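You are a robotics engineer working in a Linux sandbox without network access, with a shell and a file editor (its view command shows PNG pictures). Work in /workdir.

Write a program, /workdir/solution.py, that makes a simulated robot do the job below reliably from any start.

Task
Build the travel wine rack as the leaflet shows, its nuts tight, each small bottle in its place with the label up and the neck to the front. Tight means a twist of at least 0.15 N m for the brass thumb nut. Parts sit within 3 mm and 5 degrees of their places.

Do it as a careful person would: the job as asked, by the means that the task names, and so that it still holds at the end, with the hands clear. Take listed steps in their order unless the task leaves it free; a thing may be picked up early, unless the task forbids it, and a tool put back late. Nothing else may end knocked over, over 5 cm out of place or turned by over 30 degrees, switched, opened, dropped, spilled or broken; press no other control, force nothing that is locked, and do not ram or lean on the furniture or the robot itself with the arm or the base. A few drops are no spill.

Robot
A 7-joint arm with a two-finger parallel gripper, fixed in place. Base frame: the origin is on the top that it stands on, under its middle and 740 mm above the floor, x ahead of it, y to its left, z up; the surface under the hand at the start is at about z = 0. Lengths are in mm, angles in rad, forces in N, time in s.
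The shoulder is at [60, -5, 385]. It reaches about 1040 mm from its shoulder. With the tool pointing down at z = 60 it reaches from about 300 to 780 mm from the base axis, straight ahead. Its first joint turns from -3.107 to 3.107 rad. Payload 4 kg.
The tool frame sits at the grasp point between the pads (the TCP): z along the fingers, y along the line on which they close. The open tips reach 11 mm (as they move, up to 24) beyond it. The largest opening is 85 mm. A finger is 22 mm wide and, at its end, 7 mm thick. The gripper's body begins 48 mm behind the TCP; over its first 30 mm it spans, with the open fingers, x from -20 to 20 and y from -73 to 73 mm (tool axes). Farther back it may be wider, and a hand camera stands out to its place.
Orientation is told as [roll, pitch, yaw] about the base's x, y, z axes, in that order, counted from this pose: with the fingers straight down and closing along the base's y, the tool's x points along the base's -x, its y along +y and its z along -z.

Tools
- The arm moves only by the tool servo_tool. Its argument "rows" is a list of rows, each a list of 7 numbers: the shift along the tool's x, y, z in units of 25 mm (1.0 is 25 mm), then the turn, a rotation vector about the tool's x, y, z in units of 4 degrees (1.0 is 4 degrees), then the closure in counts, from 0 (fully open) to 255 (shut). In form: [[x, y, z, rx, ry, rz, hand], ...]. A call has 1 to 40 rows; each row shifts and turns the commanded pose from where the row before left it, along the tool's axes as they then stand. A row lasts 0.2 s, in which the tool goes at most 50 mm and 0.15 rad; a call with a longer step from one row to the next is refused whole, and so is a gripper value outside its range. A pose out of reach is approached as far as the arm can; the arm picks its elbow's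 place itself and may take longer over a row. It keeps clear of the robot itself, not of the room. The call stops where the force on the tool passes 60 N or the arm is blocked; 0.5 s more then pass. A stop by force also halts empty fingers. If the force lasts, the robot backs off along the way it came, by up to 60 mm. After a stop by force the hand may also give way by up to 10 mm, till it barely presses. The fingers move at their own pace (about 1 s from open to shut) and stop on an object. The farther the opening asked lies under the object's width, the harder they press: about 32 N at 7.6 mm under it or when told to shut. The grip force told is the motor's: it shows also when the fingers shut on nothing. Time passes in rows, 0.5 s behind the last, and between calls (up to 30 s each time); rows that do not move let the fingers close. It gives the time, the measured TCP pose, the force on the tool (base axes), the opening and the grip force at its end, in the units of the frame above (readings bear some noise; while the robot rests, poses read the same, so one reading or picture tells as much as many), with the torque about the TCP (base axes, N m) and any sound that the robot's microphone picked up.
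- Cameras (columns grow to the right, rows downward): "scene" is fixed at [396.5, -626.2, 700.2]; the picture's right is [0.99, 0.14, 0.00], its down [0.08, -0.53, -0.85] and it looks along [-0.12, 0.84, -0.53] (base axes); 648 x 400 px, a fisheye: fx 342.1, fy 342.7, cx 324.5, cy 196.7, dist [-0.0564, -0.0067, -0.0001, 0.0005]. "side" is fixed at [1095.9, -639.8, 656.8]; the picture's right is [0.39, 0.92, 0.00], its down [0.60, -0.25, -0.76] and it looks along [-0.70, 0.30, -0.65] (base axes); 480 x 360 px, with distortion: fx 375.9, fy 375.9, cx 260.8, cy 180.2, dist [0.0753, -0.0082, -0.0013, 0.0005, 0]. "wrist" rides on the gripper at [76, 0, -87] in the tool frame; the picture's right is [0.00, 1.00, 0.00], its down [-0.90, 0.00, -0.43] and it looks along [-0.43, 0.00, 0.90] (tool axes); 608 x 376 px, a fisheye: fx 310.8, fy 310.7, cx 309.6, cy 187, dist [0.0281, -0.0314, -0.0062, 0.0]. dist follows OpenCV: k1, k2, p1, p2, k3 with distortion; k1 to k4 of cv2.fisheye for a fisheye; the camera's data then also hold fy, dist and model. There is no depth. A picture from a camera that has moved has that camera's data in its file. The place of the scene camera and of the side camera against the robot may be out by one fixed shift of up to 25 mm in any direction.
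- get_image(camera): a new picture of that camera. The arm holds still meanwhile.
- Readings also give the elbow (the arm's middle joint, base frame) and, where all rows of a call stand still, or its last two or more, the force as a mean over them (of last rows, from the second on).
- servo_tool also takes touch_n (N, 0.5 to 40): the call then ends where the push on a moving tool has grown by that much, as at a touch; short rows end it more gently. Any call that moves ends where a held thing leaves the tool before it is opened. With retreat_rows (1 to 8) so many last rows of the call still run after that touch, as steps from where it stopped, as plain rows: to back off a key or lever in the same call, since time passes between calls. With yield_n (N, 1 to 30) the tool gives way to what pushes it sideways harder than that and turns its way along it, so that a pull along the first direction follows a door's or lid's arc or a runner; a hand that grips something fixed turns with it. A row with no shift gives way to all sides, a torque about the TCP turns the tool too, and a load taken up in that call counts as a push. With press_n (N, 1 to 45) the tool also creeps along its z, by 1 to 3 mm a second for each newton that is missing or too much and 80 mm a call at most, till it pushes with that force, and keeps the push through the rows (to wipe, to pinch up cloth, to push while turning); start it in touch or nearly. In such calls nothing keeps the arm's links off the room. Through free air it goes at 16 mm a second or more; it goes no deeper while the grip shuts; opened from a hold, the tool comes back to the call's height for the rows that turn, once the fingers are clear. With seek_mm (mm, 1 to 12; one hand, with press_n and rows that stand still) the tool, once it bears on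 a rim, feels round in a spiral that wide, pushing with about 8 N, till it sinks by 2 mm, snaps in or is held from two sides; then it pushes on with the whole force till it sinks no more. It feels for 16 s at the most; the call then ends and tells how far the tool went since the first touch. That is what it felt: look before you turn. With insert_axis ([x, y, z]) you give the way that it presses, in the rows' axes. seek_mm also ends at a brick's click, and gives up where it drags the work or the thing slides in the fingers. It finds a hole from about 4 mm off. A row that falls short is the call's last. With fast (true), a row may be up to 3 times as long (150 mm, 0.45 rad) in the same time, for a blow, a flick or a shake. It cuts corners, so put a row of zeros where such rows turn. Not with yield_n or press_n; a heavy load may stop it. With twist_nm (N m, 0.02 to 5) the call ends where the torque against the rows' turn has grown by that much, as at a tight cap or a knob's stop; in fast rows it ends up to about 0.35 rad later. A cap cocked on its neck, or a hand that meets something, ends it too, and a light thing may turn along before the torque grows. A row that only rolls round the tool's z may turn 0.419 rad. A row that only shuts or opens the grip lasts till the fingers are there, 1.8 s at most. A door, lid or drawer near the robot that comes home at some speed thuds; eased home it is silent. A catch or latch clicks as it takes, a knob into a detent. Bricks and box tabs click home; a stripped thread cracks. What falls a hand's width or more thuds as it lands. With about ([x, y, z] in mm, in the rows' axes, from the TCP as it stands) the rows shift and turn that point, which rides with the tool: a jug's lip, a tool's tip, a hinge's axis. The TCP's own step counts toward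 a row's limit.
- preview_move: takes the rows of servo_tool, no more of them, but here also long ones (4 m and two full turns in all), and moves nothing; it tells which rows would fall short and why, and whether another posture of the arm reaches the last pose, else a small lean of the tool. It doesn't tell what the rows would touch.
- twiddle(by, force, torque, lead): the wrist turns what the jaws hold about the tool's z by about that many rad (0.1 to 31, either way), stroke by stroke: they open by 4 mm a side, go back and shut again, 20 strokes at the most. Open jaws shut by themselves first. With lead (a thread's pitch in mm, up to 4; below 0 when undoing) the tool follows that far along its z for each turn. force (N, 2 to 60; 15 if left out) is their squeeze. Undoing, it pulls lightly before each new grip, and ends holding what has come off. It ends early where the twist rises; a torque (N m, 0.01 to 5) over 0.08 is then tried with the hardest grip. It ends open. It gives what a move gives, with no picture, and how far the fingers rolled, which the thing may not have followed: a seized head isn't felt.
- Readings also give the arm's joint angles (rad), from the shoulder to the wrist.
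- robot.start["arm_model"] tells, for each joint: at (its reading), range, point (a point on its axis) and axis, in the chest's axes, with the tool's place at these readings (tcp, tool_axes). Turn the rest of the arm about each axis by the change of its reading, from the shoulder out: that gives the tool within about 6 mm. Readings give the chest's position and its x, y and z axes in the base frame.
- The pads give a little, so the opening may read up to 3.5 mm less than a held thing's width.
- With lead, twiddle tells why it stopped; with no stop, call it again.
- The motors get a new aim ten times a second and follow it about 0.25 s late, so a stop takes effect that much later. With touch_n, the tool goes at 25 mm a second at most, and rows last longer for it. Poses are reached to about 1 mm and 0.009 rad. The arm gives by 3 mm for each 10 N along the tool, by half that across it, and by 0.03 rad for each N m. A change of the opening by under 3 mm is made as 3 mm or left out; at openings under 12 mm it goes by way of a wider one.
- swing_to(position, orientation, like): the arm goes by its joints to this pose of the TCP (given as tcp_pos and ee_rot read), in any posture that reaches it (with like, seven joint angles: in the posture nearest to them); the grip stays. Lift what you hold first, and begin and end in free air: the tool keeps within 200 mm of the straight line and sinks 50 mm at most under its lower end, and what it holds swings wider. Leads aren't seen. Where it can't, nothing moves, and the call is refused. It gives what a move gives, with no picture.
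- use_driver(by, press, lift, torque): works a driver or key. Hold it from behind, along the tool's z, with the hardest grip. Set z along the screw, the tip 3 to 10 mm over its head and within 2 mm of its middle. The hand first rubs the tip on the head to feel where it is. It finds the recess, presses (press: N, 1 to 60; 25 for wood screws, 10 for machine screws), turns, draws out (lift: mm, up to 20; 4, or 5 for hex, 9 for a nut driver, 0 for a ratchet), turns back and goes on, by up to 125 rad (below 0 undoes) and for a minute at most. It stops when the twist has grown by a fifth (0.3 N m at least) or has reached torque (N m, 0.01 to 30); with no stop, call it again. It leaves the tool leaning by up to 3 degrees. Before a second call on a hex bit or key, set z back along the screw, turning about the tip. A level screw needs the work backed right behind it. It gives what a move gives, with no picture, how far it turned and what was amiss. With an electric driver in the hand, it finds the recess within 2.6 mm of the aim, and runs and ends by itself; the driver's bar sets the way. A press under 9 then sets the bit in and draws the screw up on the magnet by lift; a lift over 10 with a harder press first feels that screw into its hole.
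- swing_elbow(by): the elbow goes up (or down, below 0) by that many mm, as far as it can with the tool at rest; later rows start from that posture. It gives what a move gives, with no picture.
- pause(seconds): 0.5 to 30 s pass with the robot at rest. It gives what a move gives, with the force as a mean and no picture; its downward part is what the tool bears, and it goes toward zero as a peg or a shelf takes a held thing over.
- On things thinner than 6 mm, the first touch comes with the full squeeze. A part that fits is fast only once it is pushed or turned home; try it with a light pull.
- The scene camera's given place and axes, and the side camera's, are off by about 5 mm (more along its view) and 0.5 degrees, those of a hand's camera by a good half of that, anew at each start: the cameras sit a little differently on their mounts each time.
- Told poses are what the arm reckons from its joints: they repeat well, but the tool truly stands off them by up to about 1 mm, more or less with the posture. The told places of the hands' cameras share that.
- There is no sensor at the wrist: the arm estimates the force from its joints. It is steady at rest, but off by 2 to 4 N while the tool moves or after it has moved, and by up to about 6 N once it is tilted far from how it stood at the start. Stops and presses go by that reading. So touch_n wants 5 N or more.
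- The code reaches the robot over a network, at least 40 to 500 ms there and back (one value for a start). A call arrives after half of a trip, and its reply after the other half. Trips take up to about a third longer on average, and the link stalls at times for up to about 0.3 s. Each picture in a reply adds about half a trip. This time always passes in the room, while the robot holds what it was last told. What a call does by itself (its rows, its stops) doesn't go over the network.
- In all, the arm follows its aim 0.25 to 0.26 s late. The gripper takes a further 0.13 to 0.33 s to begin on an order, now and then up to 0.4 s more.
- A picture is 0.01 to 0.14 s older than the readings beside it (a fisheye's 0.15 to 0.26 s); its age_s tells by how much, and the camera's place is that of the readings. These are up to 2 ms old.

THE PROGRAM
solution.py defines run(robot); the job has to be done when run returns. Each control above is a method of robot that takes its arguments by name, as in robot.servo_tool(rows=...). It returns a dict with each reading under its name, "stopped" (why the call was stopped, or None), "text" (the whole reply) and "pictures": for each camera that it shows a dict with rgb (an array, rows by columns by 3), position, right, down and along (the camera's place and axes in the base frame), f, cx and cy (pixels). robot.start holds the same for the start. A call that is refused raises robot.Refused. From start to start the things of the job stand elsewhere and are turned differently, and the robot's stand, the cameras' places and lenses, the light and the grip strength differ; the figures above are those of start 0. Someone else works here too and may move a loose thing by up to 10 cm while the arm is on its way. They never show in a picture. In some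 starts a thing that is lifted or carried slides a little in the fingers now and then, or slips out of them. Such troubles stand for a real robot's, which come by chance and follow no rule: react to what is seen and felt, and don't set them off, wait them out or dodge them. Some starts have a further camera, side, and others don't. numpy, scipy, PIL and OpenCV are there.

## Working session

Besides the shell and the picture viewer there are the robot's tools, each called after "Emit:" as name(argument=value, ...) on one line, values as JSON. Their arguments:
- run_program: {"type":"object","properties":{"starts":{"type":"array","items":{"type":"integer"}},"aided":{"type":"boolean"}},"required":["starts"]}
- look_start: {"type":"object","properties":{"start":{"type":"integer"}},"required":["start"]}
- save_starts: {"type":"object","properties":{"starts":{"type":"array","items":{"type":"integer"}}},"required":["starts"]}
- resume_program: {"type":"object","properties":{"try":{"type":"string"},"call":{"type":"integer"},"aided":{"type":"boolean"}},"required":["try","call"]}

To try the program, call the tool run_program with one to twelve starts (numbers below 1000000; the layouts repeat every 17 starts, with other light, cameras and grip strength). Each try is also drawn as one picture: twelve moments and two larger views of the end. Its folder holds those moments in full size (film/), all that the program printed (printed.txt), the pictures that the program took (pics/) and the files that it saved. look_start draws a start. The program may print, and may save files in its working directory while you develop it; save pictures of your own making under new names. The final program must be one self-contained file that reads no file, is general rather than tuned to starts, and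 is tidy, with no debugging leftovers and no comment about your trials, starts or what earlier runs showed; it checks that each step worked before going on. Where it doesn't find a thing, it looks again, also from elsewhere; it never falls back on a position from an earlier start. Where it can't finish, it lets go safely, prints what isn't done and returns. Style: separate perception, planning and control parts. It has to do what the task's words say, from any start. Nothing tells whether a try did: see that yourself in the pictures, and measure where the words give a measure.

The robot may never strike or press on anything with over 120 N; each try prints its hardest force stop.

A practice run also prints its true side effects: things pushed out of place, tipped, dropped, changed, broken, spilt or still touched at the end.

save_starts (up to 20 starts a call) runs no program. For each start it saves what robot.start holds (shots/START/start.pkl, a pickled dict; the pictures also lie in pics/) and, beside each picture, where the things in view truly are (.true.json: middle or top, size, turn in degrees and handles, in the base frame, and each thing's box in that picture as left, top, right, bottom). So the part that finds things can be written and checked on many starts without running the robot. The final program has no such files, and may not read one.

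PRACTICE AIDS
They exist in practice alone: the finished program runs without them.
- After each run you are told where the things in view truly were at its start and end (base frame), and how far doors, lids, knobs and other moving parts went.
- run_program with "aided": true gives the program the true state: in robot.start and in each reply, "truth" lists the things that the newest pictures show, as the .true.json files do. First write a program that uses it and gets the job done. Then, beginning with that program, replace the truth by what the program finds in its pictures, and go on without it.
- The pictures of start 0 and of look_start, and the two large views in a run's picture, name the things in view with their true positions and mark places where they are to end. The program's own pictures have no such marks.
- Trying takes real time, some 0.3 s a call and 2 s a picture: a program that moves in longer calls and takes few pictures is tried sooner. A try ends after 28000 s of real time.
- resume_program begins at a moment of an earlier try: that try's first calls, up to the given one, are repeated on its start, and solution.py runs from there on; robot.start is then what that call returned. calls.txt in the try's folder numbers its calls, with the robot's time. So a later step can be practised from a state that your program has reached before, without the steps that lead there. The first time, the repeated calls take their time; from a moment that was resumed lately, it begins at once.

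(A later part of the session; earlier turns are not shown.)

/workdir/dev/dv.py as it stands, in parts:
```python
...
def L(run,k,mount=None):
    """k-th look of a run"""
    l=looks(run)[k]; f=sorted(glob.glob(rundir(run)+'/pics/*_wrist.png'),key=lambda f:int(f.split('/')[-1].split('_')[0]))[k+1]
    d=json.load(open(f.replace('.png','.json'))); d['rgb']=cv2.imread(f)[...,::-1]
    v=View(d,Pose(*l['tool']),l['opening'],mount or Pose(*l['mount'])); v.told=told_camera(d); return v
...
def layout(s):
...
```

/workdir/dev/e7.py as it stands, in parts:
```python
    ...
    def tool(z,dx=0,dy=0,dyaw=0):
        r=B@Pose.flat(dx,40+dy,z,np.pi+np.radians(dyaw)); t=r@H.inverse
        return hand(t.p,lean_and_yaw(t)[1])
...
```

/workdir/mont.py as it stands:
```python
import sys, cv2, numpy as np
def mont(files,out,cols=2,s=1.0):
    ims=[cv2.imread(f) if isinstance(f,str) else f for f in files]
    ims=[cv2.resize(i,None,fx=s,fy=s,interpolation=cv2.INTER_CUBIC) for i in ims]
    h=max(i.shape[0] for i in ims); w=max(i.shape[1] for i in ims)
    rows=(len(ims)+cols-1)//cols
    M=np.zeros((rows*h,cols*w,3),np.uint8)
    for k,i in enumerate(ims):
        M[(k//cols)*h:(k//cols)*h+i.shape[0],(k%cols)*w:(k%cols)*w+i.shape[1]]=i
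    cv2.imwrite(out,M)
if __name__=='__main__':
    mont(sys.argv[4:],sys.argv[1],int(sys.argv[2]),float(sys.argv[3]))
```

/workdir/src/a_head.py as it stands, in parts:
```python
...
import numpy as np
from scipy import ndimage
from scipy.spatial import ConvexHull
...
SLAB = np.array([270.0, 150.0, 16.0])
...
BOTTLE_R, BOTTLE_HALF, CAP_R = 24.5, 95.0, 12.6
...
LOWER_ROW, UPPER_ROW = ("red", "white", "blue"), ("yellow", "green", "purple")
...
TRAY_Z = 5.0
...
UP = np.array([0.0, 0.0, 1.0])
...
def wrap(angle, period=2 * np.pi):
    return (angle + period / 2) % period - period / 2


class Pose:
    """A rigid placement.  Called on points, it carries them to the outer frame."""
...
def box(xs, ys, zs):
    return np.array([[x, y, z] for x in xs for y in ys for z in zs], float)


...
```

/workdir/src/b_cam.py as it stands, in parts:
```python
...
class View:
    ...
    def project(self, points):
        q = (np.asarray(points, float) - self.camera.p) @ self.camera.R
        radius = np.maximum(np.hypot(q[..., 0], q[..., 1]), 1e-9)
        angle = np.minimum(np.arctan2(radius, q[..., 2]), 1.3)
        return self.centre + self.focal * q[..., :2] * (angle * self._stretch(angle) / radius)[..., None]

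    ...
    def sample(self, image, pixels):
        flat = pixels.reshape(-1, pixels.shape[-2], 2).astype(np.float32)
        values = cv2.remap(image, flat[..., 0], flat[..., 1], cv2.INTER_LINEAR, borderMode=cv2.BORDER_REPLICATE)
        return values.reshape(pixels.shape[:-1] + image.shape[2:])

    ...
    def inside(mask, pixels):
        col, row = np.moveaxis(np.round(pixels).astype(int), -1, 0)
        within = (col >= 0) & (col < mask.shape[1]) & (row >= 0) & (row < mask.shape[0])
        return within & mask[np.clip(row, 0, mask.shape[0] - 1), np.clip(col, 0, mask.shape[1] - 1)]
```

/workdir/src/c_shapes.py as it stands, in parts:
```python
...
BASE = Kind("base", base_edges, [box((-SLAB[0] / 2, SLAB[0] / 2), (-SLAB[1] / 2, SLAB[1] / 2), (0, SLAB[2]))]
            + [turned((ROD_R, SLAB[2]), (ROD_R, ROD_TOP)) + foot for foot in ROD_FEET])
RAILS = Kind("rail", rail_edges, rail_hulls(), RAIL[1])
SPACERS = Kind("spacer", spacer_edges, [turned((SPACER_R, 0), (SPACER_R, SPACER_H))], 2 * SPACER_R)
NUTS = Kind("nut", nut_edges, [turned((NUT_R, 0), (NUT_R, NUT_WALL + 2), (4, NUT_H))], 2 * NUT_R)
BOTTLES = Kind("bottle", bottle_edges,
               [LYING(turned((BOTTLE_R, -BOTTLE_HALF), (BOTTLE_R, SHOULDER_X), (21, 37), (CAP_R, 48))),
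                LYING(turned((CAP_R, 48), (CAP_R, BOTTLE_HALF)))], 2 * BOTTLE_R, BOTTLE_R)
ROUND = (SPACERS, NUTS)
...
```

View /workdir/v/a.png

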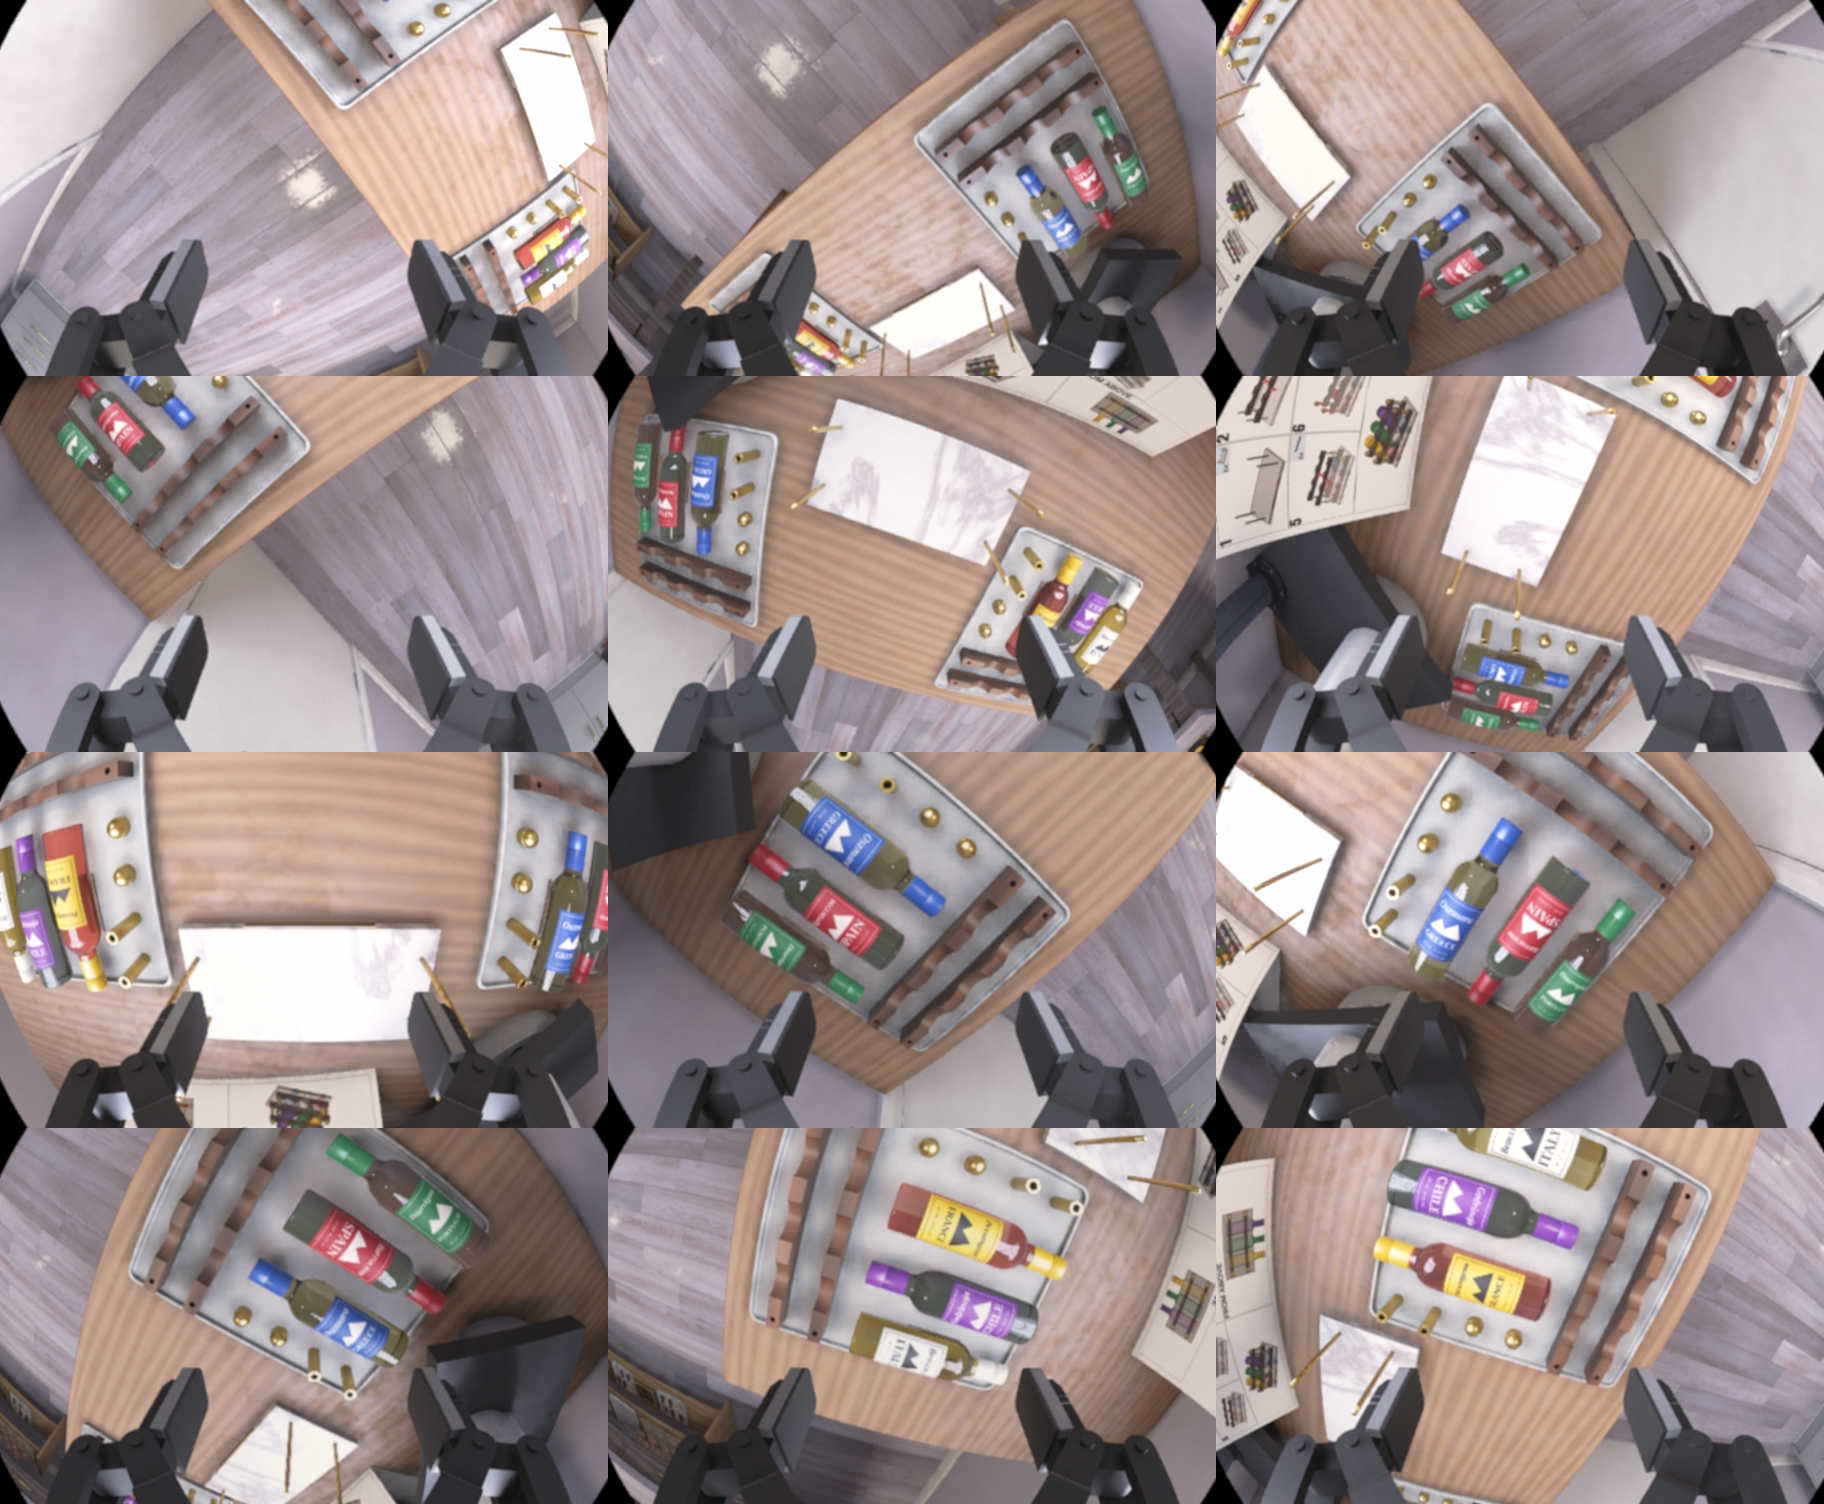

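```bash
cd /workdir; cat > src/f_find.py <<'E'

# =============================================================================
# Perception: finding parts
# =============================================================================
class Ground:
    """A square grid on the bench, on which several pictures are laid together."""

    def __init__(self, views, centre, half, grain):
        self.views, self.grain = views, grain
        steps = np.arange(-half, half + grain / 2, grain)
        self.xy = np.dstack(np.meshgrid(centre[0] + steps, centre[1] + steps))

    def layers(self, z, image):
        """Each picture's image(view) as it lies on this level, and its weight."""
        points = np.dstack([self.xy, np.full(self.xy.shape[:2], z)])
        for view in self.views:
            pixels, sight = view.project(points), view.camera.p - points
            steep = sight[..., 2] / np.linalg.norm(sight, axis=2)
            seen = ndimage.minimum_filter(view.inside(view.free, pixels), 3)
            yield view.sample(image(view), pixels), seen * np.maximum(steep - 0.35, 0) ** 2

    def mean(self, layers):
        total, weights = 0.0, 0.01
        for layer, weight in layers:
            total, weights = total + layer * weight, weights + weight
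        return total / weights

    def edges(self, z):
        """Edges on this level as complex numbers, with twice the angle of their normal."""
        def oriented(flat):
            flat = cv2.GaussianBlur(flat, (0, 0), 0.7)
            slope = (np.gradient(flat, axis=1) + 1j * np.gradient(flat, axis=0)) ** 2
            return slope.sum(2) / (np.abs(slope).sum(2) + 6.0 ** 2)
        return self.mean((oriented(flat), weight) for flat, weight in self.layers(z, lambda view: view.channels))

    def template(self, edges, yaw, size):
        """An outline seen from above, in the form of `edges`, round the cell [0, 0]."""
        kernel = np.zeros((size, size), np.complex64)
        for edge in edges:
            points = (edge.points[:, 0] + 1j * edge.points[:, 1]) * np.exp(1j * yaw) / self.grain
            along = np.gradient(points)
            cells = np.round(points.imag).astype(int), np.round(points.real).astype(int)
            np.add.at(kernel, cells, -along ** 2 / np.maximum(np.abs(along), 1e-6))
        return kernel / np.abs(kernel).sum()

    def matches(self, kind, z, count):
        """The likeliest poses of a long part whose outline lies on this level."""
        outline = kind.outline(1e5 * UP)
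        span = np.abs(kind.corners[:, :2]).max() / self.grain
        size = fft.next_fast_len(len(self.xy) + int(span))
        field = self.edges(z)
        field = ndimage.gaussian_filter(field, 0.8) - ndimage.gaussian_filter(field, 5.0)
        field = fft.fft2(field.astype(np.complex64), (size, size))
        period = 2 * np.pi if kind is BOTTLES else np.pi
        best, yaws = np.full((size, size), -1.0), np.zeros((size, size))
        for yaw in np.arange(0, period, 2.0 / span):
            score = fft.ifft2(field * fft.fft2(self.template(outline, yaw, size)).conj()).real
            yaws[score > best] = yaw
            best = np.maximum(best, score)
        return [(best[cell], Pose.flat(*self.xy[cell], 0, yaws[cell])) for cell in self.peaks(best, count)]

    def peaks(self, score, count):
        score = score[:len(self.xy), :len(self.xy)]
        cells = np.argwhere(score >= ndimage.maximum_filter(score, int(16 / self.grain) | 1))
        return sorted(map(tuple, cells), key=lambda cell: -score[cell])[:count]
E
sed -i 's/^from scipy import ndimage/from scipy import fft, ndimage/' src/a_head.py
cat > dev/s2.py <<'E'
exec(open('/workdir/dev/dv.py').read())
def near(pose,parts,kind):
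    c=[p for p in parts if p.kind is kind]; p=min(c,key=lambda p:np.linalg.norm((p.pose.p-pose.p)[:2]))
    return np.linalg.norm((p.pose.p-pose.p)[:2]), np.degrees(abs(wrap(p.pose.yaw-pose.yaw,2*np.pi if kind is BOTTLES else np.pi)))
def lst(m,parts,kind):
    o=[]
    for sc,p in m:
        d,a=near(p,parts,kind); o.append('%.3f%s'%(sc,'*' if d<12 and a<6 else 'f' if d<40 and a>170 else '~' if d<40 and a<6 else ' '))
    return ' '.join(o)
for s in (21,23,25,26,27,29,30,33):
    rack,P=layout(s); vs=[L((12,s),k) for k in range(23)]
    t=time.time(); g=Ground(vs[:4],vs[0].tool.p,600,4.); print(s,'d%.0f'%np.linalg.norm((vs[0].tool.p-rack.pose.p)[:2]),'base0',lst(g.matches(BASE,16,5),[rack],BASE),'%.1fs'%(time.time()-t))
    t=time.time(); g=Ground(vs[4:8],rack.pose.p,570,3.)
    print('   rail',lst(g.matches(RAILS,28,10),P,RAILS)); print('   bot ',lst(g.matches(BOTTLES,36,12),P,BOTTLES),'%.1fs'%(time.time()-t))
    for k in (15,19):
        t=time.time(); g=Ground(vs[k:k+4],vs[k].tool.p,260,2.)
        print('   T rail',lst(g.matches(RAILS,28,6),P,RAILS),'| bot',lst(g.matches(BOTTLES,36,8),P,BOTTLES),'%.1fs'%(time.time()-t))
E
python3 dev/s2.py
```

```text
21 d425 base0 0.430* 0.256  0.250  0.243  0.238  0.2s
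   rail 0.208  0.207  0.204  0.200  0.199  0.195  0.187  0.187  0.187  0.186 
   bot  0.324* 0.305* 0.302  0.292* 0.267  0.267  0.264* 0.263  0.259  0.248  0.245  0.242  0.8s
   T rail 0.187* 0.167  0.164* 0.163~ 0.156  0.141  | bot 0.370* 0.352* 0.282  0.274  0.271  0.260~ 0.257~ 0.202* 0.7s
   T rail 0.236* 0.203  0.202* 0.200  0.180  0.174  | bot 0.396* 0.387* 0.320* 0.320  0.309~ 0.302  0.297~ 0.284  0.6s
23 d313 base0 0.521* 0.317  0.317~ 0.301  0.294  0.2s
   rail 0.147~ 0.146  0.145  0.144  0.141  0.140  0.139  0.139  0.138  0.137 
   bot  0.339* 0.333* 0.308* 0.297* 0.289  0.283* 0.282  0.274* 0.273  0.260  0.255  0.253  0.8s
   T rail 0.141  0.133  0.129  0.125  0.119  0.113  | bot 0.270* 0.256* 0.255* 0.215  0.212~ 0.209  0.206  0.202~ 0.6s
   T rail 0.127* 0.117  0.114  0.112  0.112  0.111  | bot 0.300* 0.260* 0.258  0.252* 0.239  0.224~ 0.208  0.206~ 0.6s
25 d282 base0 0.485* 0.312  0.300  0.298~ 0.289  0.2s
   rail 0.210  0.181  0.178  0.177  0.169  0.166  0.164  0.158  0.156~ 0.156 
   bot  0.343  0.283  0.279  0.270  0.264* 0.246  0.242  0.241  0.240  0.239  0.239  0.234~ 0.8s
   T rail 0.199* 0.194* 0.174~ 0.162  0.159~ 0.158~ | bot 0.400* 0.351* 0.307  0.304  0.282~ 0.273  0.270* 0.260~ 0.7s
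   T rail 0.305* 0.246  0.242  0.237~ 0.215  0.207  | bot 0.448* 0.421* 0.371* 0.361~ 0.357  0.343~ 0.329  0.319  0.6s
26 d408 base0 0.507* 0.347~ 0.298  0.268  0.264  0.2s
   rail 0.181  0.181* 0.177~ 0.166  0.166~ 0.164  0.162  0.160  0.159  0.158 
   bot  0.421* 0.412* 0.403* 0.360* 0.356* 0.348* 0.336  0.325  0.317  0.317  0.307  0.304  0.8s
   T rail 0.197* 0.177* 0.159  0.157~ 0.157~ 0.152~ | bot 0.437* 0.379* 0.354  0.336* 0.331  0.318~ 0.316~ 0.295  0.6s
   T rail 0.273* 0.210* 0.202  0.199  0.192~ 0.189  | bot 0.423* 0.395* 0.364* 0.337  0.336  0.336~ 0.309~ 0.306  0.6s
27 d328 base0 0.490* 0.308  0.287  0.286  0.275  0.2s
   rail 0.180  0.179  0.178  0.174  0.170  0.166  0.165~ 0.160  0.159  0.158 
   bot  0.371* 0.348* 0.343* 0.318* 0.316* 0.316* 0.304  0.294  0.287  0.284  0.282  0.255  0.8s
   T rail 0.210* 0.208* 0.177~ 0.176  0.171~ 0.171~ | bot 0.404* 0.361* 0.324  0.314* 0.296  0.280  0.271~ 0.269~ 0.7s
   T rail 0.276* 0.225  0.215~ 0.206  0.205~ 0.200* | bot 0.407* 0.400* 0.336* 0.325  0.313~ 0.307  0.294  0.287~ 0.6s
29 d165 base0 0.477* 0.365  0.320  0.308~ 0.305  0.2s
   rail 0.208* 0.198  0.197~ 0.193~ 0.193  0.183~ 0.175  0.173  0.172* 0.171~
   bot  0.311* 0.295* 0.280  0.272  0.265  0.263  0.260  0.251  0.250  0.249* 0.247  0.247  0.8s
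   T rail 0.194* 0.184  0.171~ 0.167  0.161~ 0.160~ | bot 0.319* 0.265* 0.247  0.247  0.246* 0.245* 0.237  0.236~ 0.6s
   T rail 0.212* 0.175~ 0.159  0.156* 0.155* 0.154~ | bot 0.325* 0.308* 0.256~ 0.253~ 0.248  0.245  0.238  0.233  0.6s
30 d158 base0 0.508* 0.341  0.303  0.301~ 0.299~ 0.2s
   rail 0.196  0.194  0.193  0.185  0.182  0.175  0.175  0.173  0.168  0.166 
   bot  0.401* 0.369* 0.326* 0.326* 0.313  0.306* 0.302* 0.286  0.285  0.274  0.272  0.264  0.8s
   T rail 0.225* 0.188  0.186* 0.185  0.185~ 0.181~ | bot 0.451* 0.431* 0.345  0.332* 0.323  0.319~ 0.315  0.311  0.6s
   T rail 0.273* 0.239  0.223~ 0.223  0.214~ 0.205  | bot 0.461* 0.448* 0.368* 0.357  0.346  0.338  0.330~ 0.329  0.7s
33 d113 base0 0.526* 0.363  0.358~ 0.318~ 0.317  0.2s
   rail 0.195  0.177  0.169  0.166  0.166  0.165  0.163  0.163  0.161  0.161 
   bot  0.409* 0.360* 0.359* 0.352* 0.334  0.327  0.323* 0.319* 0.312  0.297  0.291  0.254  0.8s
   T rail 0.279* 0.237* 0.196  0.192~ 0.191  0.187  | bot 0.469* 0.446* 0.404* 0.360  0.354  0.332  0.320  0.318~ 0.6s
   T rail 0.358* 0.249* 0.236  0.235~ 0.234  0.226~ | bot 0.474* 0.466* 0.413* 0.380  0.350  0.344  0.342~ 0.325~ 0.7s
```

```bash
cd /workdir; cat > dev/s3.py <<'E'
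exec(open('/workdir/dev/dv.py').read())
ims=[]
for s in (21,23,25,26,27,29,30,33):
    rack,P=layout(s); vs=[L((12,s),k) for k in range(4,8)]
    g=Ground(vs,rack.pose.p,570,2.)
    im=np.dstack([g.mean(g.layers(28,lambda v:v.rgb[...,c].astype(np.float32))) for c in (2,1,0)])[::-1]
    ims.append(np.clip(im,0,255).astype(np.uint8)[110:-60])
mont(ims,'v/a.png',3,1.0)
E
python3 dev/s3.py
```

```text
(no output)
```

View /workdir/v/a.png

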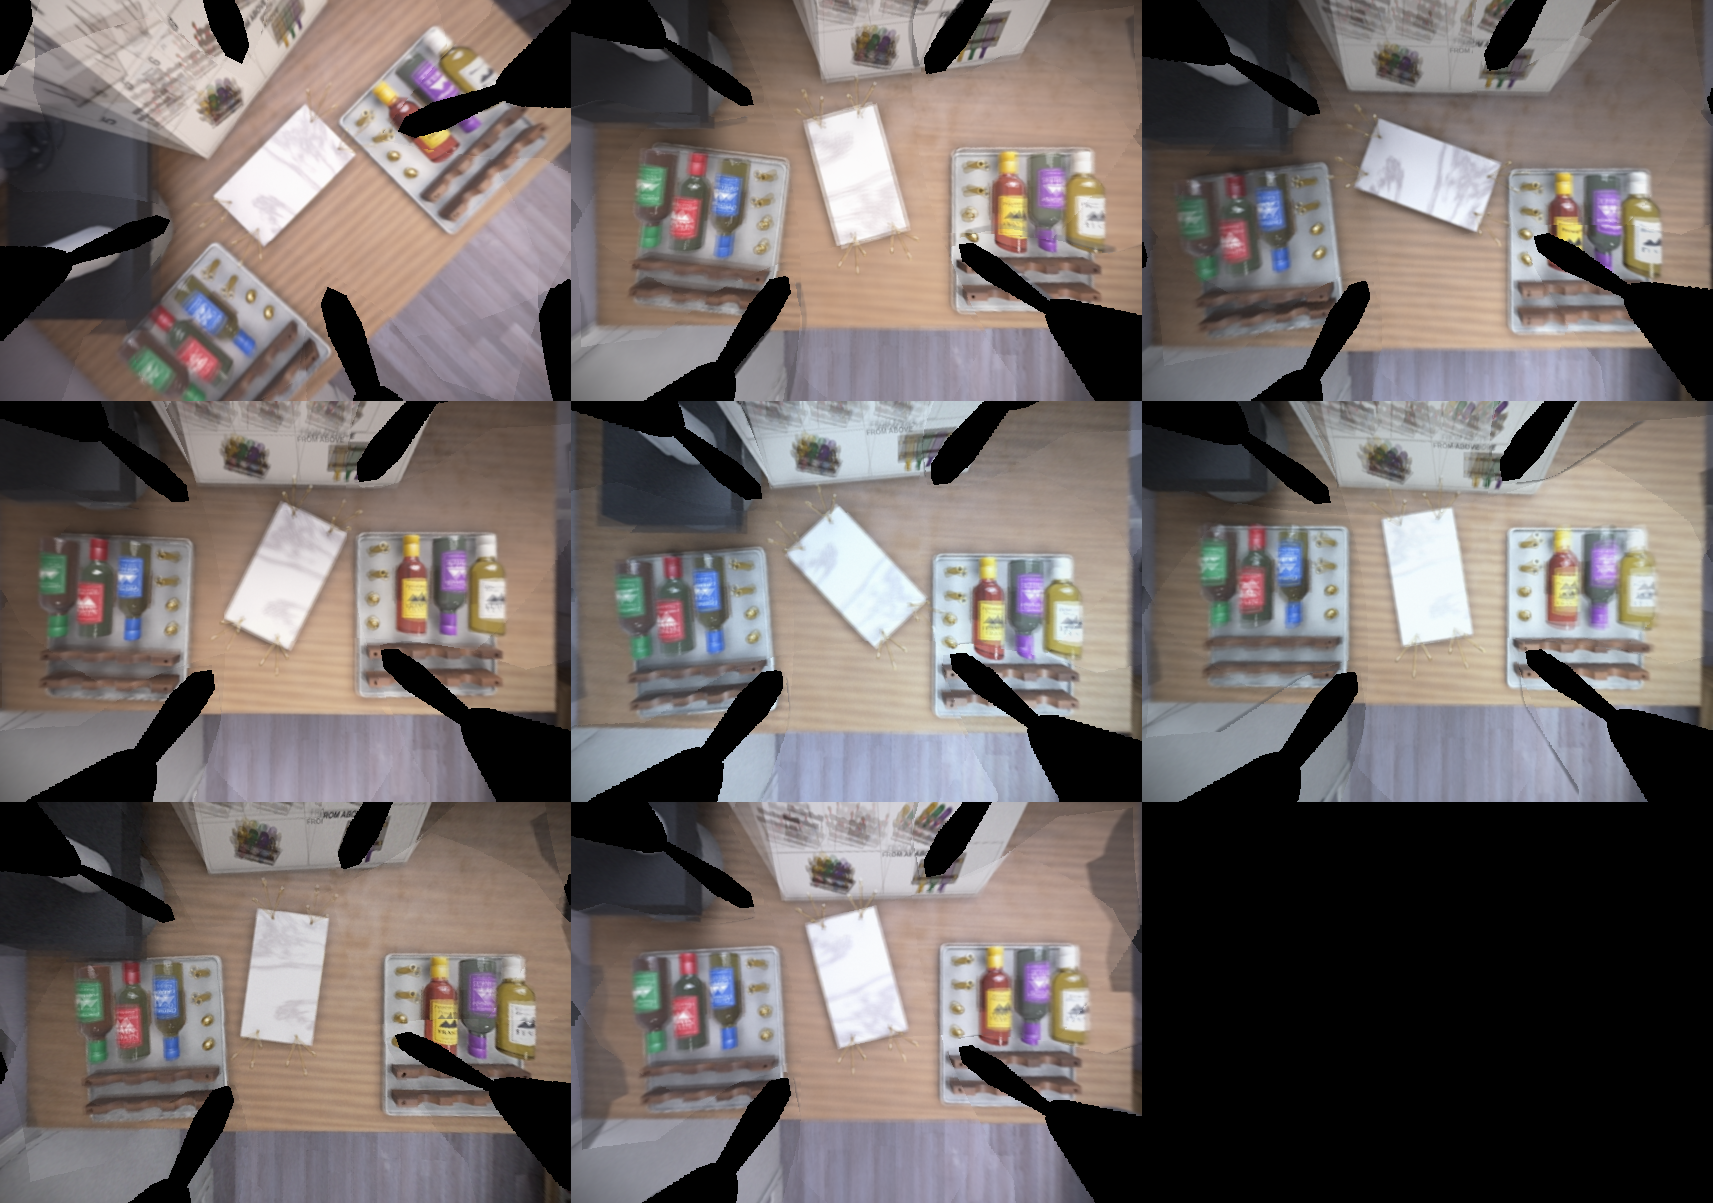

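```bash
cd /workdir; cat > dev/s4.py <<'E'
exec(open('/workdir/dev/dv.py').read())
def feat(rgb):
    l=np.log(rgb+12.); return np.stack([l[...,0]-l[...,1],l[...,1]-l[...,2],l.mean(-1)],-1)
def col(vs,pts):
    o=[]
    for v in vs:
        px=v.project(pts); ok=v.inside(v.free,px)
        if ok.mean()>.5: o.append(np.median(feat(v.sample(v.rgb.astype(np.float32),px)[ok]),0))
    return np.array(o).reshape(-1,3)
D={}
def add(n,c): D.setdefault(n,[]).append(c)
for s in (21,23,25,26,27,29,30,33):
    rack,P=layout(s); vs=[L((12,s),k) for k in range(15,23)]
    for p in P:
        w=[v for v in vs if np.linalg.norm((v.tool.p-p.pose.p)[:2])<260]
        if p.kind is BOTTLES:
            add(p.colour+' cap',col(w,p.pose(box(range(60,91,5),(-4,0,4),(11,)))))
            add(p.colour+' label',col(w,p.pose(box(range(-60,6,5),(-12,-6,0,6,12),(22,)))))
            add(p.colour+' shoulder',col(w,p.pose(box(range(16,36,4),(-8,0,8),(21,)))))
            add(p.colour+' heel',col(w,p.pose(box(range(-90,-70,4),(-8,0,8),(23,)))))
        elif p.kind is RAILS:
            add('rail',col(w,p.pose(box(range(-120,121,10),(0,),(17,)))))
            add('tray by rail',col(w,p.pose(box(range(-120,121,10),(-27,27),(17,)))))
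        elif p.kind is SPACERS: add('spacer',col(w,p.pose(box((0,),(0,),range(8,45,4)))))
        else:
            add('nut',col(w,p.pose(box((-3,0,3),(-3,0,3),(10,))))); add('tray by nut',col(w,p.pose(box((-18,18),(-18,18),(0,)))))
    add('table',col([L((12,s),k) for k in range(4,13)],rack.pose(box(range(-100,101,20),(-110,110),(0,)))))
    add('slab',col([L((12,s),k) for k in range(4,13)],rack.pose(box(range(-100,101,20),(-50,0,50),(16,)))))
for k in sorted(D):
    a=np.vstack(D[k]); print('%-16s'%k,len(a),*[np.percentile(a[:,i],[3,50,97]) for i in range(3)])
E
python3 dev/s4.py
```

```text
blue cap         32 [-0.43 -0.34 -0.25] [-0.6  -0.55 -0.49] [4.71 4.89 5.03]
blue heel        27 [-0.05  0.01  0.06] [0.01 0.11 0.28] [4.47 4.82 5.31]
blue label       32 [-0.32 -0.19 -0.14] [-0.49 -0.35 -0.28] [4.93 5.14 5.28]
blue shoulder    32 [-0.04  0.03  0.07] [0.12 0.2  0.28] [4.49 4.65 4.9 ]
green cap        32 [-0.69 -0.59 -0.53] [0.24 0.3  0.35] [4.38 4.66 4.79]
green heel       24 [0.08 0.18 0.23] [-0.03  0.03  0.09] [4.2  4.44 4.58]
green label      24 [-0.5  -0.37 -0.32] [0.12 0.18 0.22] [4.56 4.88 5.07]
green shoulder   32 [0.05 0.15 0.21] [-0.03  0.02  0.09] [4.27 4.48 4.62]
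nut              128 [0.   0.1  0.18] [0.18 0.38 0.5 ] [4.67 5.03 5.46]
purple cap       32 [0.35 0.4  0.48] [-0.7  -0.66 -0.57] [4.96 5.14 5.28]
purple heel      31 [-0.11 -0.05 -0.  ] [-0.08 -0.03  0.06] [4.78 5.34 5.54]
purple label     32 [0.1  0.2  0.32] [-0.47 -0.37 -0.25] [5.12 5.33 5.44]
purple shoulder  32 [-0.14 -0.05 -0.02] [-0.    0.05  0.11] [4.46 4.69 4.83]
rail             120 [0.13 0.21 0.26] [0.01 0.1  0.15] [4.54 4.75 5.05]
red cap          29 [0.47 0.76 0.94] [-0.17 -0.11 -0.08] [4.31 4.66 4.95]
red heel         32 [-0.12 -0.04 -0.02] [0.01 0.06 0.12] [4.46 4.62 4.7 ]
red label        32 [0.46 0.55 0.74] [-0.15 -0.09 -0.06] [4.82 4.99 5.2 ]
red shoulder     32 [-0.14 -0.05 -0.02] [0.02 0.07 0.12] [4.32 4.59 4.81]
slab             72 [-0.07  0.    0.03] [-0.06 -0.01 -0.  ] [5.39 5.52 5.59]
spacer           107 [0.   0.13 0.17] [0.15 0.37 0.48] [4.44 4.84 5.32]
table            72 [0.08 0.16 0.19] [0.06 0.11 0.15] [4.91 5.11 5.28]
tray by nut      128 [-0.08 -0.01  0.02] [-0.07 -0.03  0.01] [5.19 5.38 5.55]
tray by rail     120 [-0.08 -0.    0.03] [-0.08 -0.04 -0.01] [4.66 5.13 5.44]
white cap        24 [-0.05  0.    0.02] [-0.    0.    0.02] [5.45 5.57 5.59]
white heel       31 [0.04 0.11 0.15] [0.26 0.38 0.52] [4.63 4.81 5.02]
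white label      28 [-0.08  0.    0.02] [-0.01 -0.    0.01] [5.43 5.57 5.58]
white shoulder   24 [-0.04  0.05  0.18] [0.   0.17 0.33] [4.67 5.03 5.5 ]
yellow cap       27 [-0.02  0.05  0.11] [0.1 0.3 0.8] [5.22 5.41 5.54]
yellow heel      32 [0.29 0.4  0.51] [-0.01  0.04  0.09] [4.58 4.82 4.98]
yellow label     32 [-0.04  0.05  0.07] [0.18 0.38 0.51] [5.18 5.34 5.49]
yellow shoulder  32 [0.06 0.29 0.45] [-0.06  0.    0.09] [4.7  5.05 5.35]
```

```bash
cd /workdir; cat > src/f_find.py <<'E'

# =============================================================================
# Perception: finding parts
# =============================================================================
# A colour's tint is (log red/green, log green/blue).
TINTS = {"red": (0.65, -0.10), "blue": (-0.26, -0.45), "green": (-0.48, 0.24),
         "yellow": (0.05, 0.40), "purple": (0.30, -0.50), "brass": (0.11, 0.38)}
LEAST_QUALITY = {BASE: 0.5, RAILS: 0.45, BOTTLES: 0.45, SPACERS: 0.5, NUTS: 0.5}


def likeness(view, colour):
    """How much each pixel has of a colour, from 0 to about 1."""
    red, green, blue = np.moveaxis(np.log(view.rgb + np.float32(12)), 2, 0)
    tint, light = red - green + 1j * (green - blue), (red + green + blue) / 3
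    if colour == "walnut":
        return tint.real - 0.5 * light
    if colour == "white":
        return np.clip((light - 4.9) / 0.5 - np.abs(tint) / 0.2, 0, 1)
    tint = tint / complex(*TINTS[colour])
    return np.clip(1.6 * (tint.real - 1.5 * np.abs(tint.imag)), 0, 1).astype(np.float32)


class Ground:
    """A square grid on the bench, on which several pictures are laid together."""

    def __init__(self, views, centre, half, grain):
        self.views, self.grain, self.rim = views, grain, int(170 / grain)
        steps = grain * np.arange(-int(half / grain) - self.rim, int(half / grain) + self.rim + 1)
        self.xy = np.dstack(np.meshgrid(centre[0] + steps, centre[1] + steps))
        self.size = len(steps) - 2 * self.rim
        self.layout = lru_cache(None)(self._layout)

    def _layout(self, view, z):
        points = np.dstack([self.xy, np.full(self.xy.shape[:2], z)])
        pixels, sight = view.project(points), view.camera.p - points
        seen = ndimage.minimum_filter(view.inside(view.free, pixels), 3)
        return pixels, seen * np.maximum(sight[..., 2] / np.linalg.norm(sight, axis=2) - 0.35, 0) ** 2

    def mean(self, z, layer):
        """The mean of layer(view, pixels) over the pictures that see a cell of this level."""
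        total, weights = 0.0, 1e-6
        for view in self.views:
            pixels, weight = self.layout(view, z)
            total, weights = total + layer(view, pixels) * weight, weights + weight
        return total / weights

    def colour(self, z, colour, blur):
        field = self.mean(z, lambda view, pixels: view.sample(likeness(view, colour), pixels))
        return ndimage.gaussian_filter(field.astype(np.float32), blur / self.grain)

    def edges(self, z):
        """Edges on this level as complex numbers, with twice the angle of their normal."""
        def oriented(view, pixels):
            flat = cv2.GaussianBlur(view.sample(view.channels, pixels), (0, 0), 0.7)
            slope = (np.gradient(flat, axis=1) + 1j * np.gradient(flat, axis=0)) ** 2
            return slope.sum(2) / (np.abs(slope).sum(2) + 6.0 ** 2)
        field = self.mean(z, oriented).astype(np.complex64)
        return ndimage.gaussian_filter(field, 0.8) - ndimage.gaussian_filter(field, 5.0)

    def at(self, field, yaw, xs, ys):
        """For a part turned like this on each cell, the field at some of its points."""
        cells = np.round(Pose.flat(0, 0, 0, yaw)(box(xs, ys, (0,))) / self.grain).astype(int) + self.rim
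        stack = np.stack([field[row:row + self.size, col:col + self.size] for col, row, _ in cells])
        return stack.reshape(len(xs), len(ys), self.size, self.size)

    def best(self, score, yaws, count):
        """The poses at which score(yaw) peaks, the best first."""
        top, turn_at = np.full((self.size,) * 2, -np.inf), np.zeros((self.size,) * 2)
        for yaw in yaws:
            value = score(yaw)
            turn_at[value > top] = yaw
            top = np.maximum(top, value)
        cells = np.argwhere((top >= ndimage.maximum_filter(top, int(24 / self.grain) | 1)) & (top > 0.05))
        cells = sorted(map(tuple, cells), key=lambda cell: -top[cell])[:count]
        return [(top[cell], Pose.flat(*self.xy[self.rim + cell[0], self.rim + cell[1]], 0, turn_at[cell])) for cell in cells]

    def slabs(self, count):
        field, (x, y) = self.edges(SLAB[2]), SLAB[:2] / 2

        def score(yaw):
            long = self.at(field, yaw, np.linspace(10 - x, x - 10, 9), (-y, y)).mean((0, 1))
            short = self.at(field, yaw, (-x, x), np.linspace(10 - y, y - 10, 5)).mean((0, 1))
            return ((short - long) * np.exp(-2j * yaw)).real / 2
        return self.best(score, np.arange(0, np.pi, 0.03), count)

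    def rails(self, count):
        field = self.colour(TRAY_Z + 17, "walnut", 3)

        def score(yaw):
            bar = self.at(field, yaw, np.linspace(-120, 120, 9), (-25, 0, 25))
            sides = np.clip(bar[:, 1] - np.maximum(bar[:, 0], bar[:, 2]), -0.3, 0.3)
            ends = np.clip(bar[[0, -1], 1] - self.at(field, yaw, (-146, 146), (0,))[:, 0], -0.3, 0.3)
            return (sides.sum(0) + ends.sum(0)) / 3.3
        return self.best(score, np.arange(0, np.pi, 0.035), count)

    def bottles(self, colour, count):
        field = self.colour(TRAY_Z + BOTTLE_R + 10, colour, 3)

        def score(yaw):
            cap = self.at(field, yaw, (62, 88), (0,)).mean((0, 1))
            label = self.at(field, yaw, (-58, -28, 3), (-15, 15)).mean((0, 1))
            glass = self.at(field, yaw, (-76, 20, 32), (-12, 12)).mean((0, 1))
            return (cap + label + 2 * np.minimum(cap, label)) / 4 - glass
        return self.best(score, np.arange(0, 2 * np.pi, 0.07), count)

    def brass(self, heights, count):
        field = sum(self.colour(TRAY_Z + z, "brass", 3) for z in heights) / len(heights)
        ring = np.mean([self.at(field, yaw, (-20, 20), (0,)).mean((0, 1)) for yaw in np.arange(4) * np.pi / 4], 0)
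        return self.best(lambda yaw: self.at(field, yaw, (0,), (0,))[0, 0] - ring, [0.0], count)
E
sed -i 's/^from scipy import fft, ndimage/from scipy import ndimage/' src/a_head.py
cat > dev/s2.py <<'E'
exec(open('/workdir/dev/dv.py').read())
def near(pose,parts,kind):
    c=[p for p in parts if p.kind is kind]; p=min(c,key=lambda p:np.linalg.norm((p.pose.p-pose.p)[:2]))
    return np.linalg.norm((p.pose.p-pose.p)[:2]), 0 if kind in ROUND else np.degrees(abs(wrap(p.pose.yaw-pose.yaw,2*np.pi if kind is BOTTLES else np.pi)))
def lst(m,parts,kind):
    o=[]
    for sc,p in m:
        d,a=near(p,parts,kind); o.append('%.2f%s'%(sc,'*' if d<8 and a<5 else 'f' if d<40 and a>170 else '~%d/%d'%(d,a) if d<30 and a<12 else ''))
    return ' '.join(o)
if __name__=='__main__':
  for s in (21,23,25,26,27,29,30,33):
    rack,P=layout(s); vs=[L((12,s),k) for k in range(23)]
    t=time.time(); g=Ground(vs[:4],vs[0].tool.p,500,4.); print(s,'base0',lst(g.slabs(3),[rack],BASE),'%.1fs'%(time.time()-t))
    for w,c,h,gr in ((vs[4:8],rack.pose.p,480,3.),(vs[15:19],vs[15].tool.p,220,2.),(vs[19:23],vs[19].tool.p,220,2.)):
        t=time.time(); g=Ground(w,c,h,gr)
        print('  rail',lst(g.rails(6 if h>300 else 4),P,RAILS),'| nut',lst(g.brass((11,),6),P,NUTS),'| sp',lst(g.brass((11,42),6),P,SPACERS))
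        print('    ',*[c[0]+':'+lst(g.bottles(c,2),[p for p in P if p.colour==c],BOTTLES) for c in LOWER_ROW+UPPER_ROW],'%.1fs'%(time.time()-t))
E
python3 dev/s2.py
```

```text
21 base0 0.49* 0.29 0.27 0.3s
  rail 0.99~9/2 0.99* 0.94* 0.82 0.81* 0.78 | nut 0.92* 0.91* 0.90* 0.89~8/0 0.83 0.78 | sp 0.82* 0.77* 0.76* 0.74* 0.74 0.64
     r:0.82* 0.59 w:0.75 0.72 b:0.79* 0.48 y:0.49~8/5 0.44 g:0.77* 0.54 p:0.57~7/6 0.48 1.3s
  rail 0.99* 0.96* 0.80 0.72 | nut 0.94* 0.92* 0.75 0.74 0.50 0.50 | sp 0.77* 0.75 0.73 0.72* 0.63 0.55
     r:0.86* 0.46 w:0.51 0.44 b:0.80* 0.43 y:0.33 0.31 g:0.80* 0.44 p:0.12 0.07 0.8s
  rail 0.99~8/3 0.98* 0.79 0.77 | nut 0.90* 0.89* 0.84 0.66 0.66 0.61 | sp 0.74 0.74* 0.73 0.66* 0.61 0.59
     r:0.28 0.26 w:0.78* 0.60 b: y:0.83* 0.48 g: p:0.84* 0.47 0.8s
23 base0 0.56* 0.31 0.30 0.3s
  rail 0.91* 0.91 0.91 0.83 0.80* 0.77 | nut 0.90* 0.86* 0.85 0.85 0.85* 0.83 | sp 0.82* 0.81* 0.79* 0.78* 0.61 0.56
     r:0.85~5/6 0.55 w:0.83* 0.60 b:0.83* 0.45 y:0.88* 0.63 g:0.82~3/5 0.51 p:0.82* 0.49 1.2s
  rail 0.97* 0.97* 0.79 0.77 | nut 0.85* 0.84 0.83* 0.73 0.73 0.46 | sp 0.71* 0.63* 0.60 0.58 0.57 0.44
     r:0.80* 0.41 w:0.52 0.43 b:0.78* 0.41 y:0.37 0.33 g:0.74* 0.42 p:0.11 0.10 0.8s
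  rail 0.99* 0.83 0.83 0.82* | nut 0.81* 0.80* 0.78 0.75 0.63 0.62 | sp 0.70* 0.69* 0.56 0.55 0.54 0.54
     r:0.21 0.18 w:0.78* 0.61 b: y:0.79* 0.42 g: p:0.81* 0.43 0.9s
25 base0 0.53* 0.33 0.29 0.3s
  rail 0.91 0.86 0.82 0.78 0.76 0.75 | nut 0.94* 0.91* 0.88* 0.88* 0.85 0.84 | sp 0.84* 0.83* 0.83* 0.82* 0.63 0.59
     r:0.85* 0.59 w:0.83~8/6 0.65 b:0.86* 0.58 y:0.66~6/10 0.63 g:0.76* 0.52 p:0.56* 0.41 1.4s
  rail 0.74 0.67 0.55 0.54 | nut 0.96* 0.95* 0.84 0.83 0.40 0.37 | sp 0.80* 0.76* 0.74 0.73 0.39 0.36
     r:0.84* 0.44 w:0.35 0.34 b:0.84* 0.50 y:0.34 0.31 g:0.77* 0.44 p:0.06 0.05 0.8s
  rail 0.96* 0.94* 0.73 0.70 | nut 0.93* 0.91* 0.86 0.82 0.71 0.67 | sp 0.81* 0.78* 0.72 0.70 0.60 0.57
     r:0.25 0.22 w:0.80* 0.58 b:0.12 0.10 y:0.86~1/5 0.49 g:0.11 0.09 p:0.86* 0.47 0.9s
26 base0 0.56* 0.29 0.29~24/1 0.3s
  rail 0.90~11/0 0.88 0.82 0.76~8/1 0.74 0.74 | nut 0.94* 0.93* 0.92* 0.91* 0.84 0.83 | sp 0.85* 0.82* 0.80* 0.80* 0.59 0.58
     r:0.90* 0.63 w:0.87* 0.58 b:0.89* 0.50 y:0.91* 0.61 g:0.85* 0.58 p:0.89~2/5 0.56 1.3s
  rail 0.93* 0.92* 0.77~29/0 0.74 | nut 0.96* 0.94* 0.85 0.85 0.72 0.60 | sp 0.79* 0.72* 0.68 0.67 0.67 0.54
     r:0.86* 0.46 w:0.34 0.32 b:0.85* 0.46 y:0.35 0.34 g:0.82* 0.46 p:0.12 0.09 0.8s
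  rail 0.95* 0.95* 0.71 0.70~29/1 | nut 0.93* 0.90* 0.84 0.81 0.73 0.69 | sp 0.82* 0.81* 0.65 0.62 0.60 0.60
     r:0.22 0.20 w:0.83* 0.55 b: y:0.86* 0.46 g: p:0.86* 0.47 0.9s
27 base0 0.52* 0.32 0.32 0.3s
  rail 0.82 0.82 0.79 0.75~12/1 0.68 0.64 | nut 0.85~8/0 0.85 0.83 0.83* 0.82 0.82~8/0 | sp 0.82* 0.79* 0.78* 0.74* 0.60 0.52
     r:0.84* 0.52 w:0.80* 0.59 b:0.86* 0.60 y:0.79* 0.62 g:0.85* 0.57 p:0.84* 0.49 1.2s
  rail 0.97* 0.96* 0.80 0.72 | nut 0.89* 0.87* 0.85 0.84 0.26 0.19 | sp 0.68* 0.65* 0.60 0.58 0.24 0.17
     r:0.81* 0.41 w:0.38 0.36 b:0.86* 0.55 y:0.25 0.22 g:0.82* 0.46 p: 0.8s
  rail 1.00* 0.97* 0.77 0.71 | nut 0.83 0.82* 0.75 0.75* 0.71 0.66 | sp 0.77* 0.65* 0.60 0.58 0.55 0.55
     r:0.26 0.23 w:0.77* 0.57 b:0.17 0.16 y:0.73~3/5 0.46 g: p:0.83* 0.44 0.8s
29 base0 0.51* 0.38 0.34 0.3s
  rail 0.98* 0.95~12/0 0.91 0.91 0.91 0.91 | nut 0.90~8/0 0.87~8/0 0.85~8/0 0.82~8/0 0.77 0.70 | sp 0.73* 0.72~8/0 0.70~8/0 0.69* 0.59 0.58
     r:0.79* 0.52 w:0.74* 0.63 b:0.82* 0.54 y:0.70~5/6 0.60 g:0.83* 0.59 p:0.75* 0.48 1.2s
  rail 0.98* 0.96* 0.79 0.69 | nut 0.89* 0.86* 0.73 0.66 0.27 0.26 | sp 0.73* 0.73 0.73 0.70* 0.28 0.27
     r:0.78* 0.41 w:0.47 0.46 b:0.80* 0.47 y:0.36 0.28 g:0.81* 0.45 p:0.07 0.07 0.7s
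  rail 0.97* 0.85~19/2 0.82~13/1 0.79 | nut 0.82* 0.79* 0.61 0.55 0.49 0.49 | sp 0.73 0.68 0.55* 0.53* 0.53 0.50
     r:0.22 0.20 w:0.74* 0.65 b:0.08 0.08 y:0.69* 0.45 g:0.10 0.10 p:0.76* 0.42 0.7s
30 base0 0.52* 0.37 0.32 0.3s
  rail 0.99~10/1 0.91 0.91 0.91 0.90 0.78~10/0 | nut 0.94* 0.90* 0.89* 0.85 0.85~15/0 0.85 | sp 0.86* 0.84* 0.84* 0.82* 0.73 0.67
     r:0.88* 0.56 w:0.84* 0.55 b:0.87* 0.48 y:0.91* 0.69 g:0.84* 0.56 p:0.89* 0.58 1.2s
  rail 0.98~8/3 0.98* 0.79 0.79 | nut 0.97* 0.96* 0.85 0.85 0.60 0.59 | sp 0.80* 0.77 0.75 0.74* 0.58 0.57
     r:0.86* 0.47 w:0.57 0.51 b:0.85* 0.46 y:0.41 0.40 g:0.85* 0.47 p:0.12 0.10 0.7s
  rail 0.99* 0.99~9/0 0.82 0.76 | nut 0.94* 0.92* 0.85 0.84 0.67 0.65 | sp 0.81* 0.78* 0.77 0.74 0.60 0.56
     r:0.21 0.18 w:0.79* 0.48 b: y:0.87* 0.50 g: p:0.88* 0.48 0.8s
33 base0 0.53* 0.38 0.31 0.3s
  rail 0.98* 0.87 0.82 0.77 0.75 0.73 | nut 0.93~10/0 0.93~10/0 0.90 0.86* 0.85* 0.84 | sp 0.84* 0.83* 0.80* 0.80* 0.58 0.56
     r:0.87* 0.53 w:0.79* 0.75 b:0.85* 0.50 y:0.89* 0.62 g:0.84~8/3 0.53 p:0.87* 0.50 1.2s
  rail 1.00* 0.97* 0.80 0.77 | nut 0.94* 0.93* 0.88 0.83 0.69 0.54 | sp 0.67* 0.64 0.64* 0.62 0.60 0.50
     r:0.83* 0.44 w:0.49 0.48 b:0.87* 0.50 y:0.36 0.33 g:0.84* 0.46 p:0.12 0.12 0.8s
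  rail 0.97* 0.84 0.81* 0.79 | nut 0.89* 0.86* 0.81 0.75 0.74 0.74 | sp 0.67* 0.66* 0.63 0.60 0.60 0.60
     r:0.30 0.27 w:0.82* 0.70 b:0.09 0.08 y:0.83* 0.50 g:0.05 p:0.88* 0.46 0.8s
```

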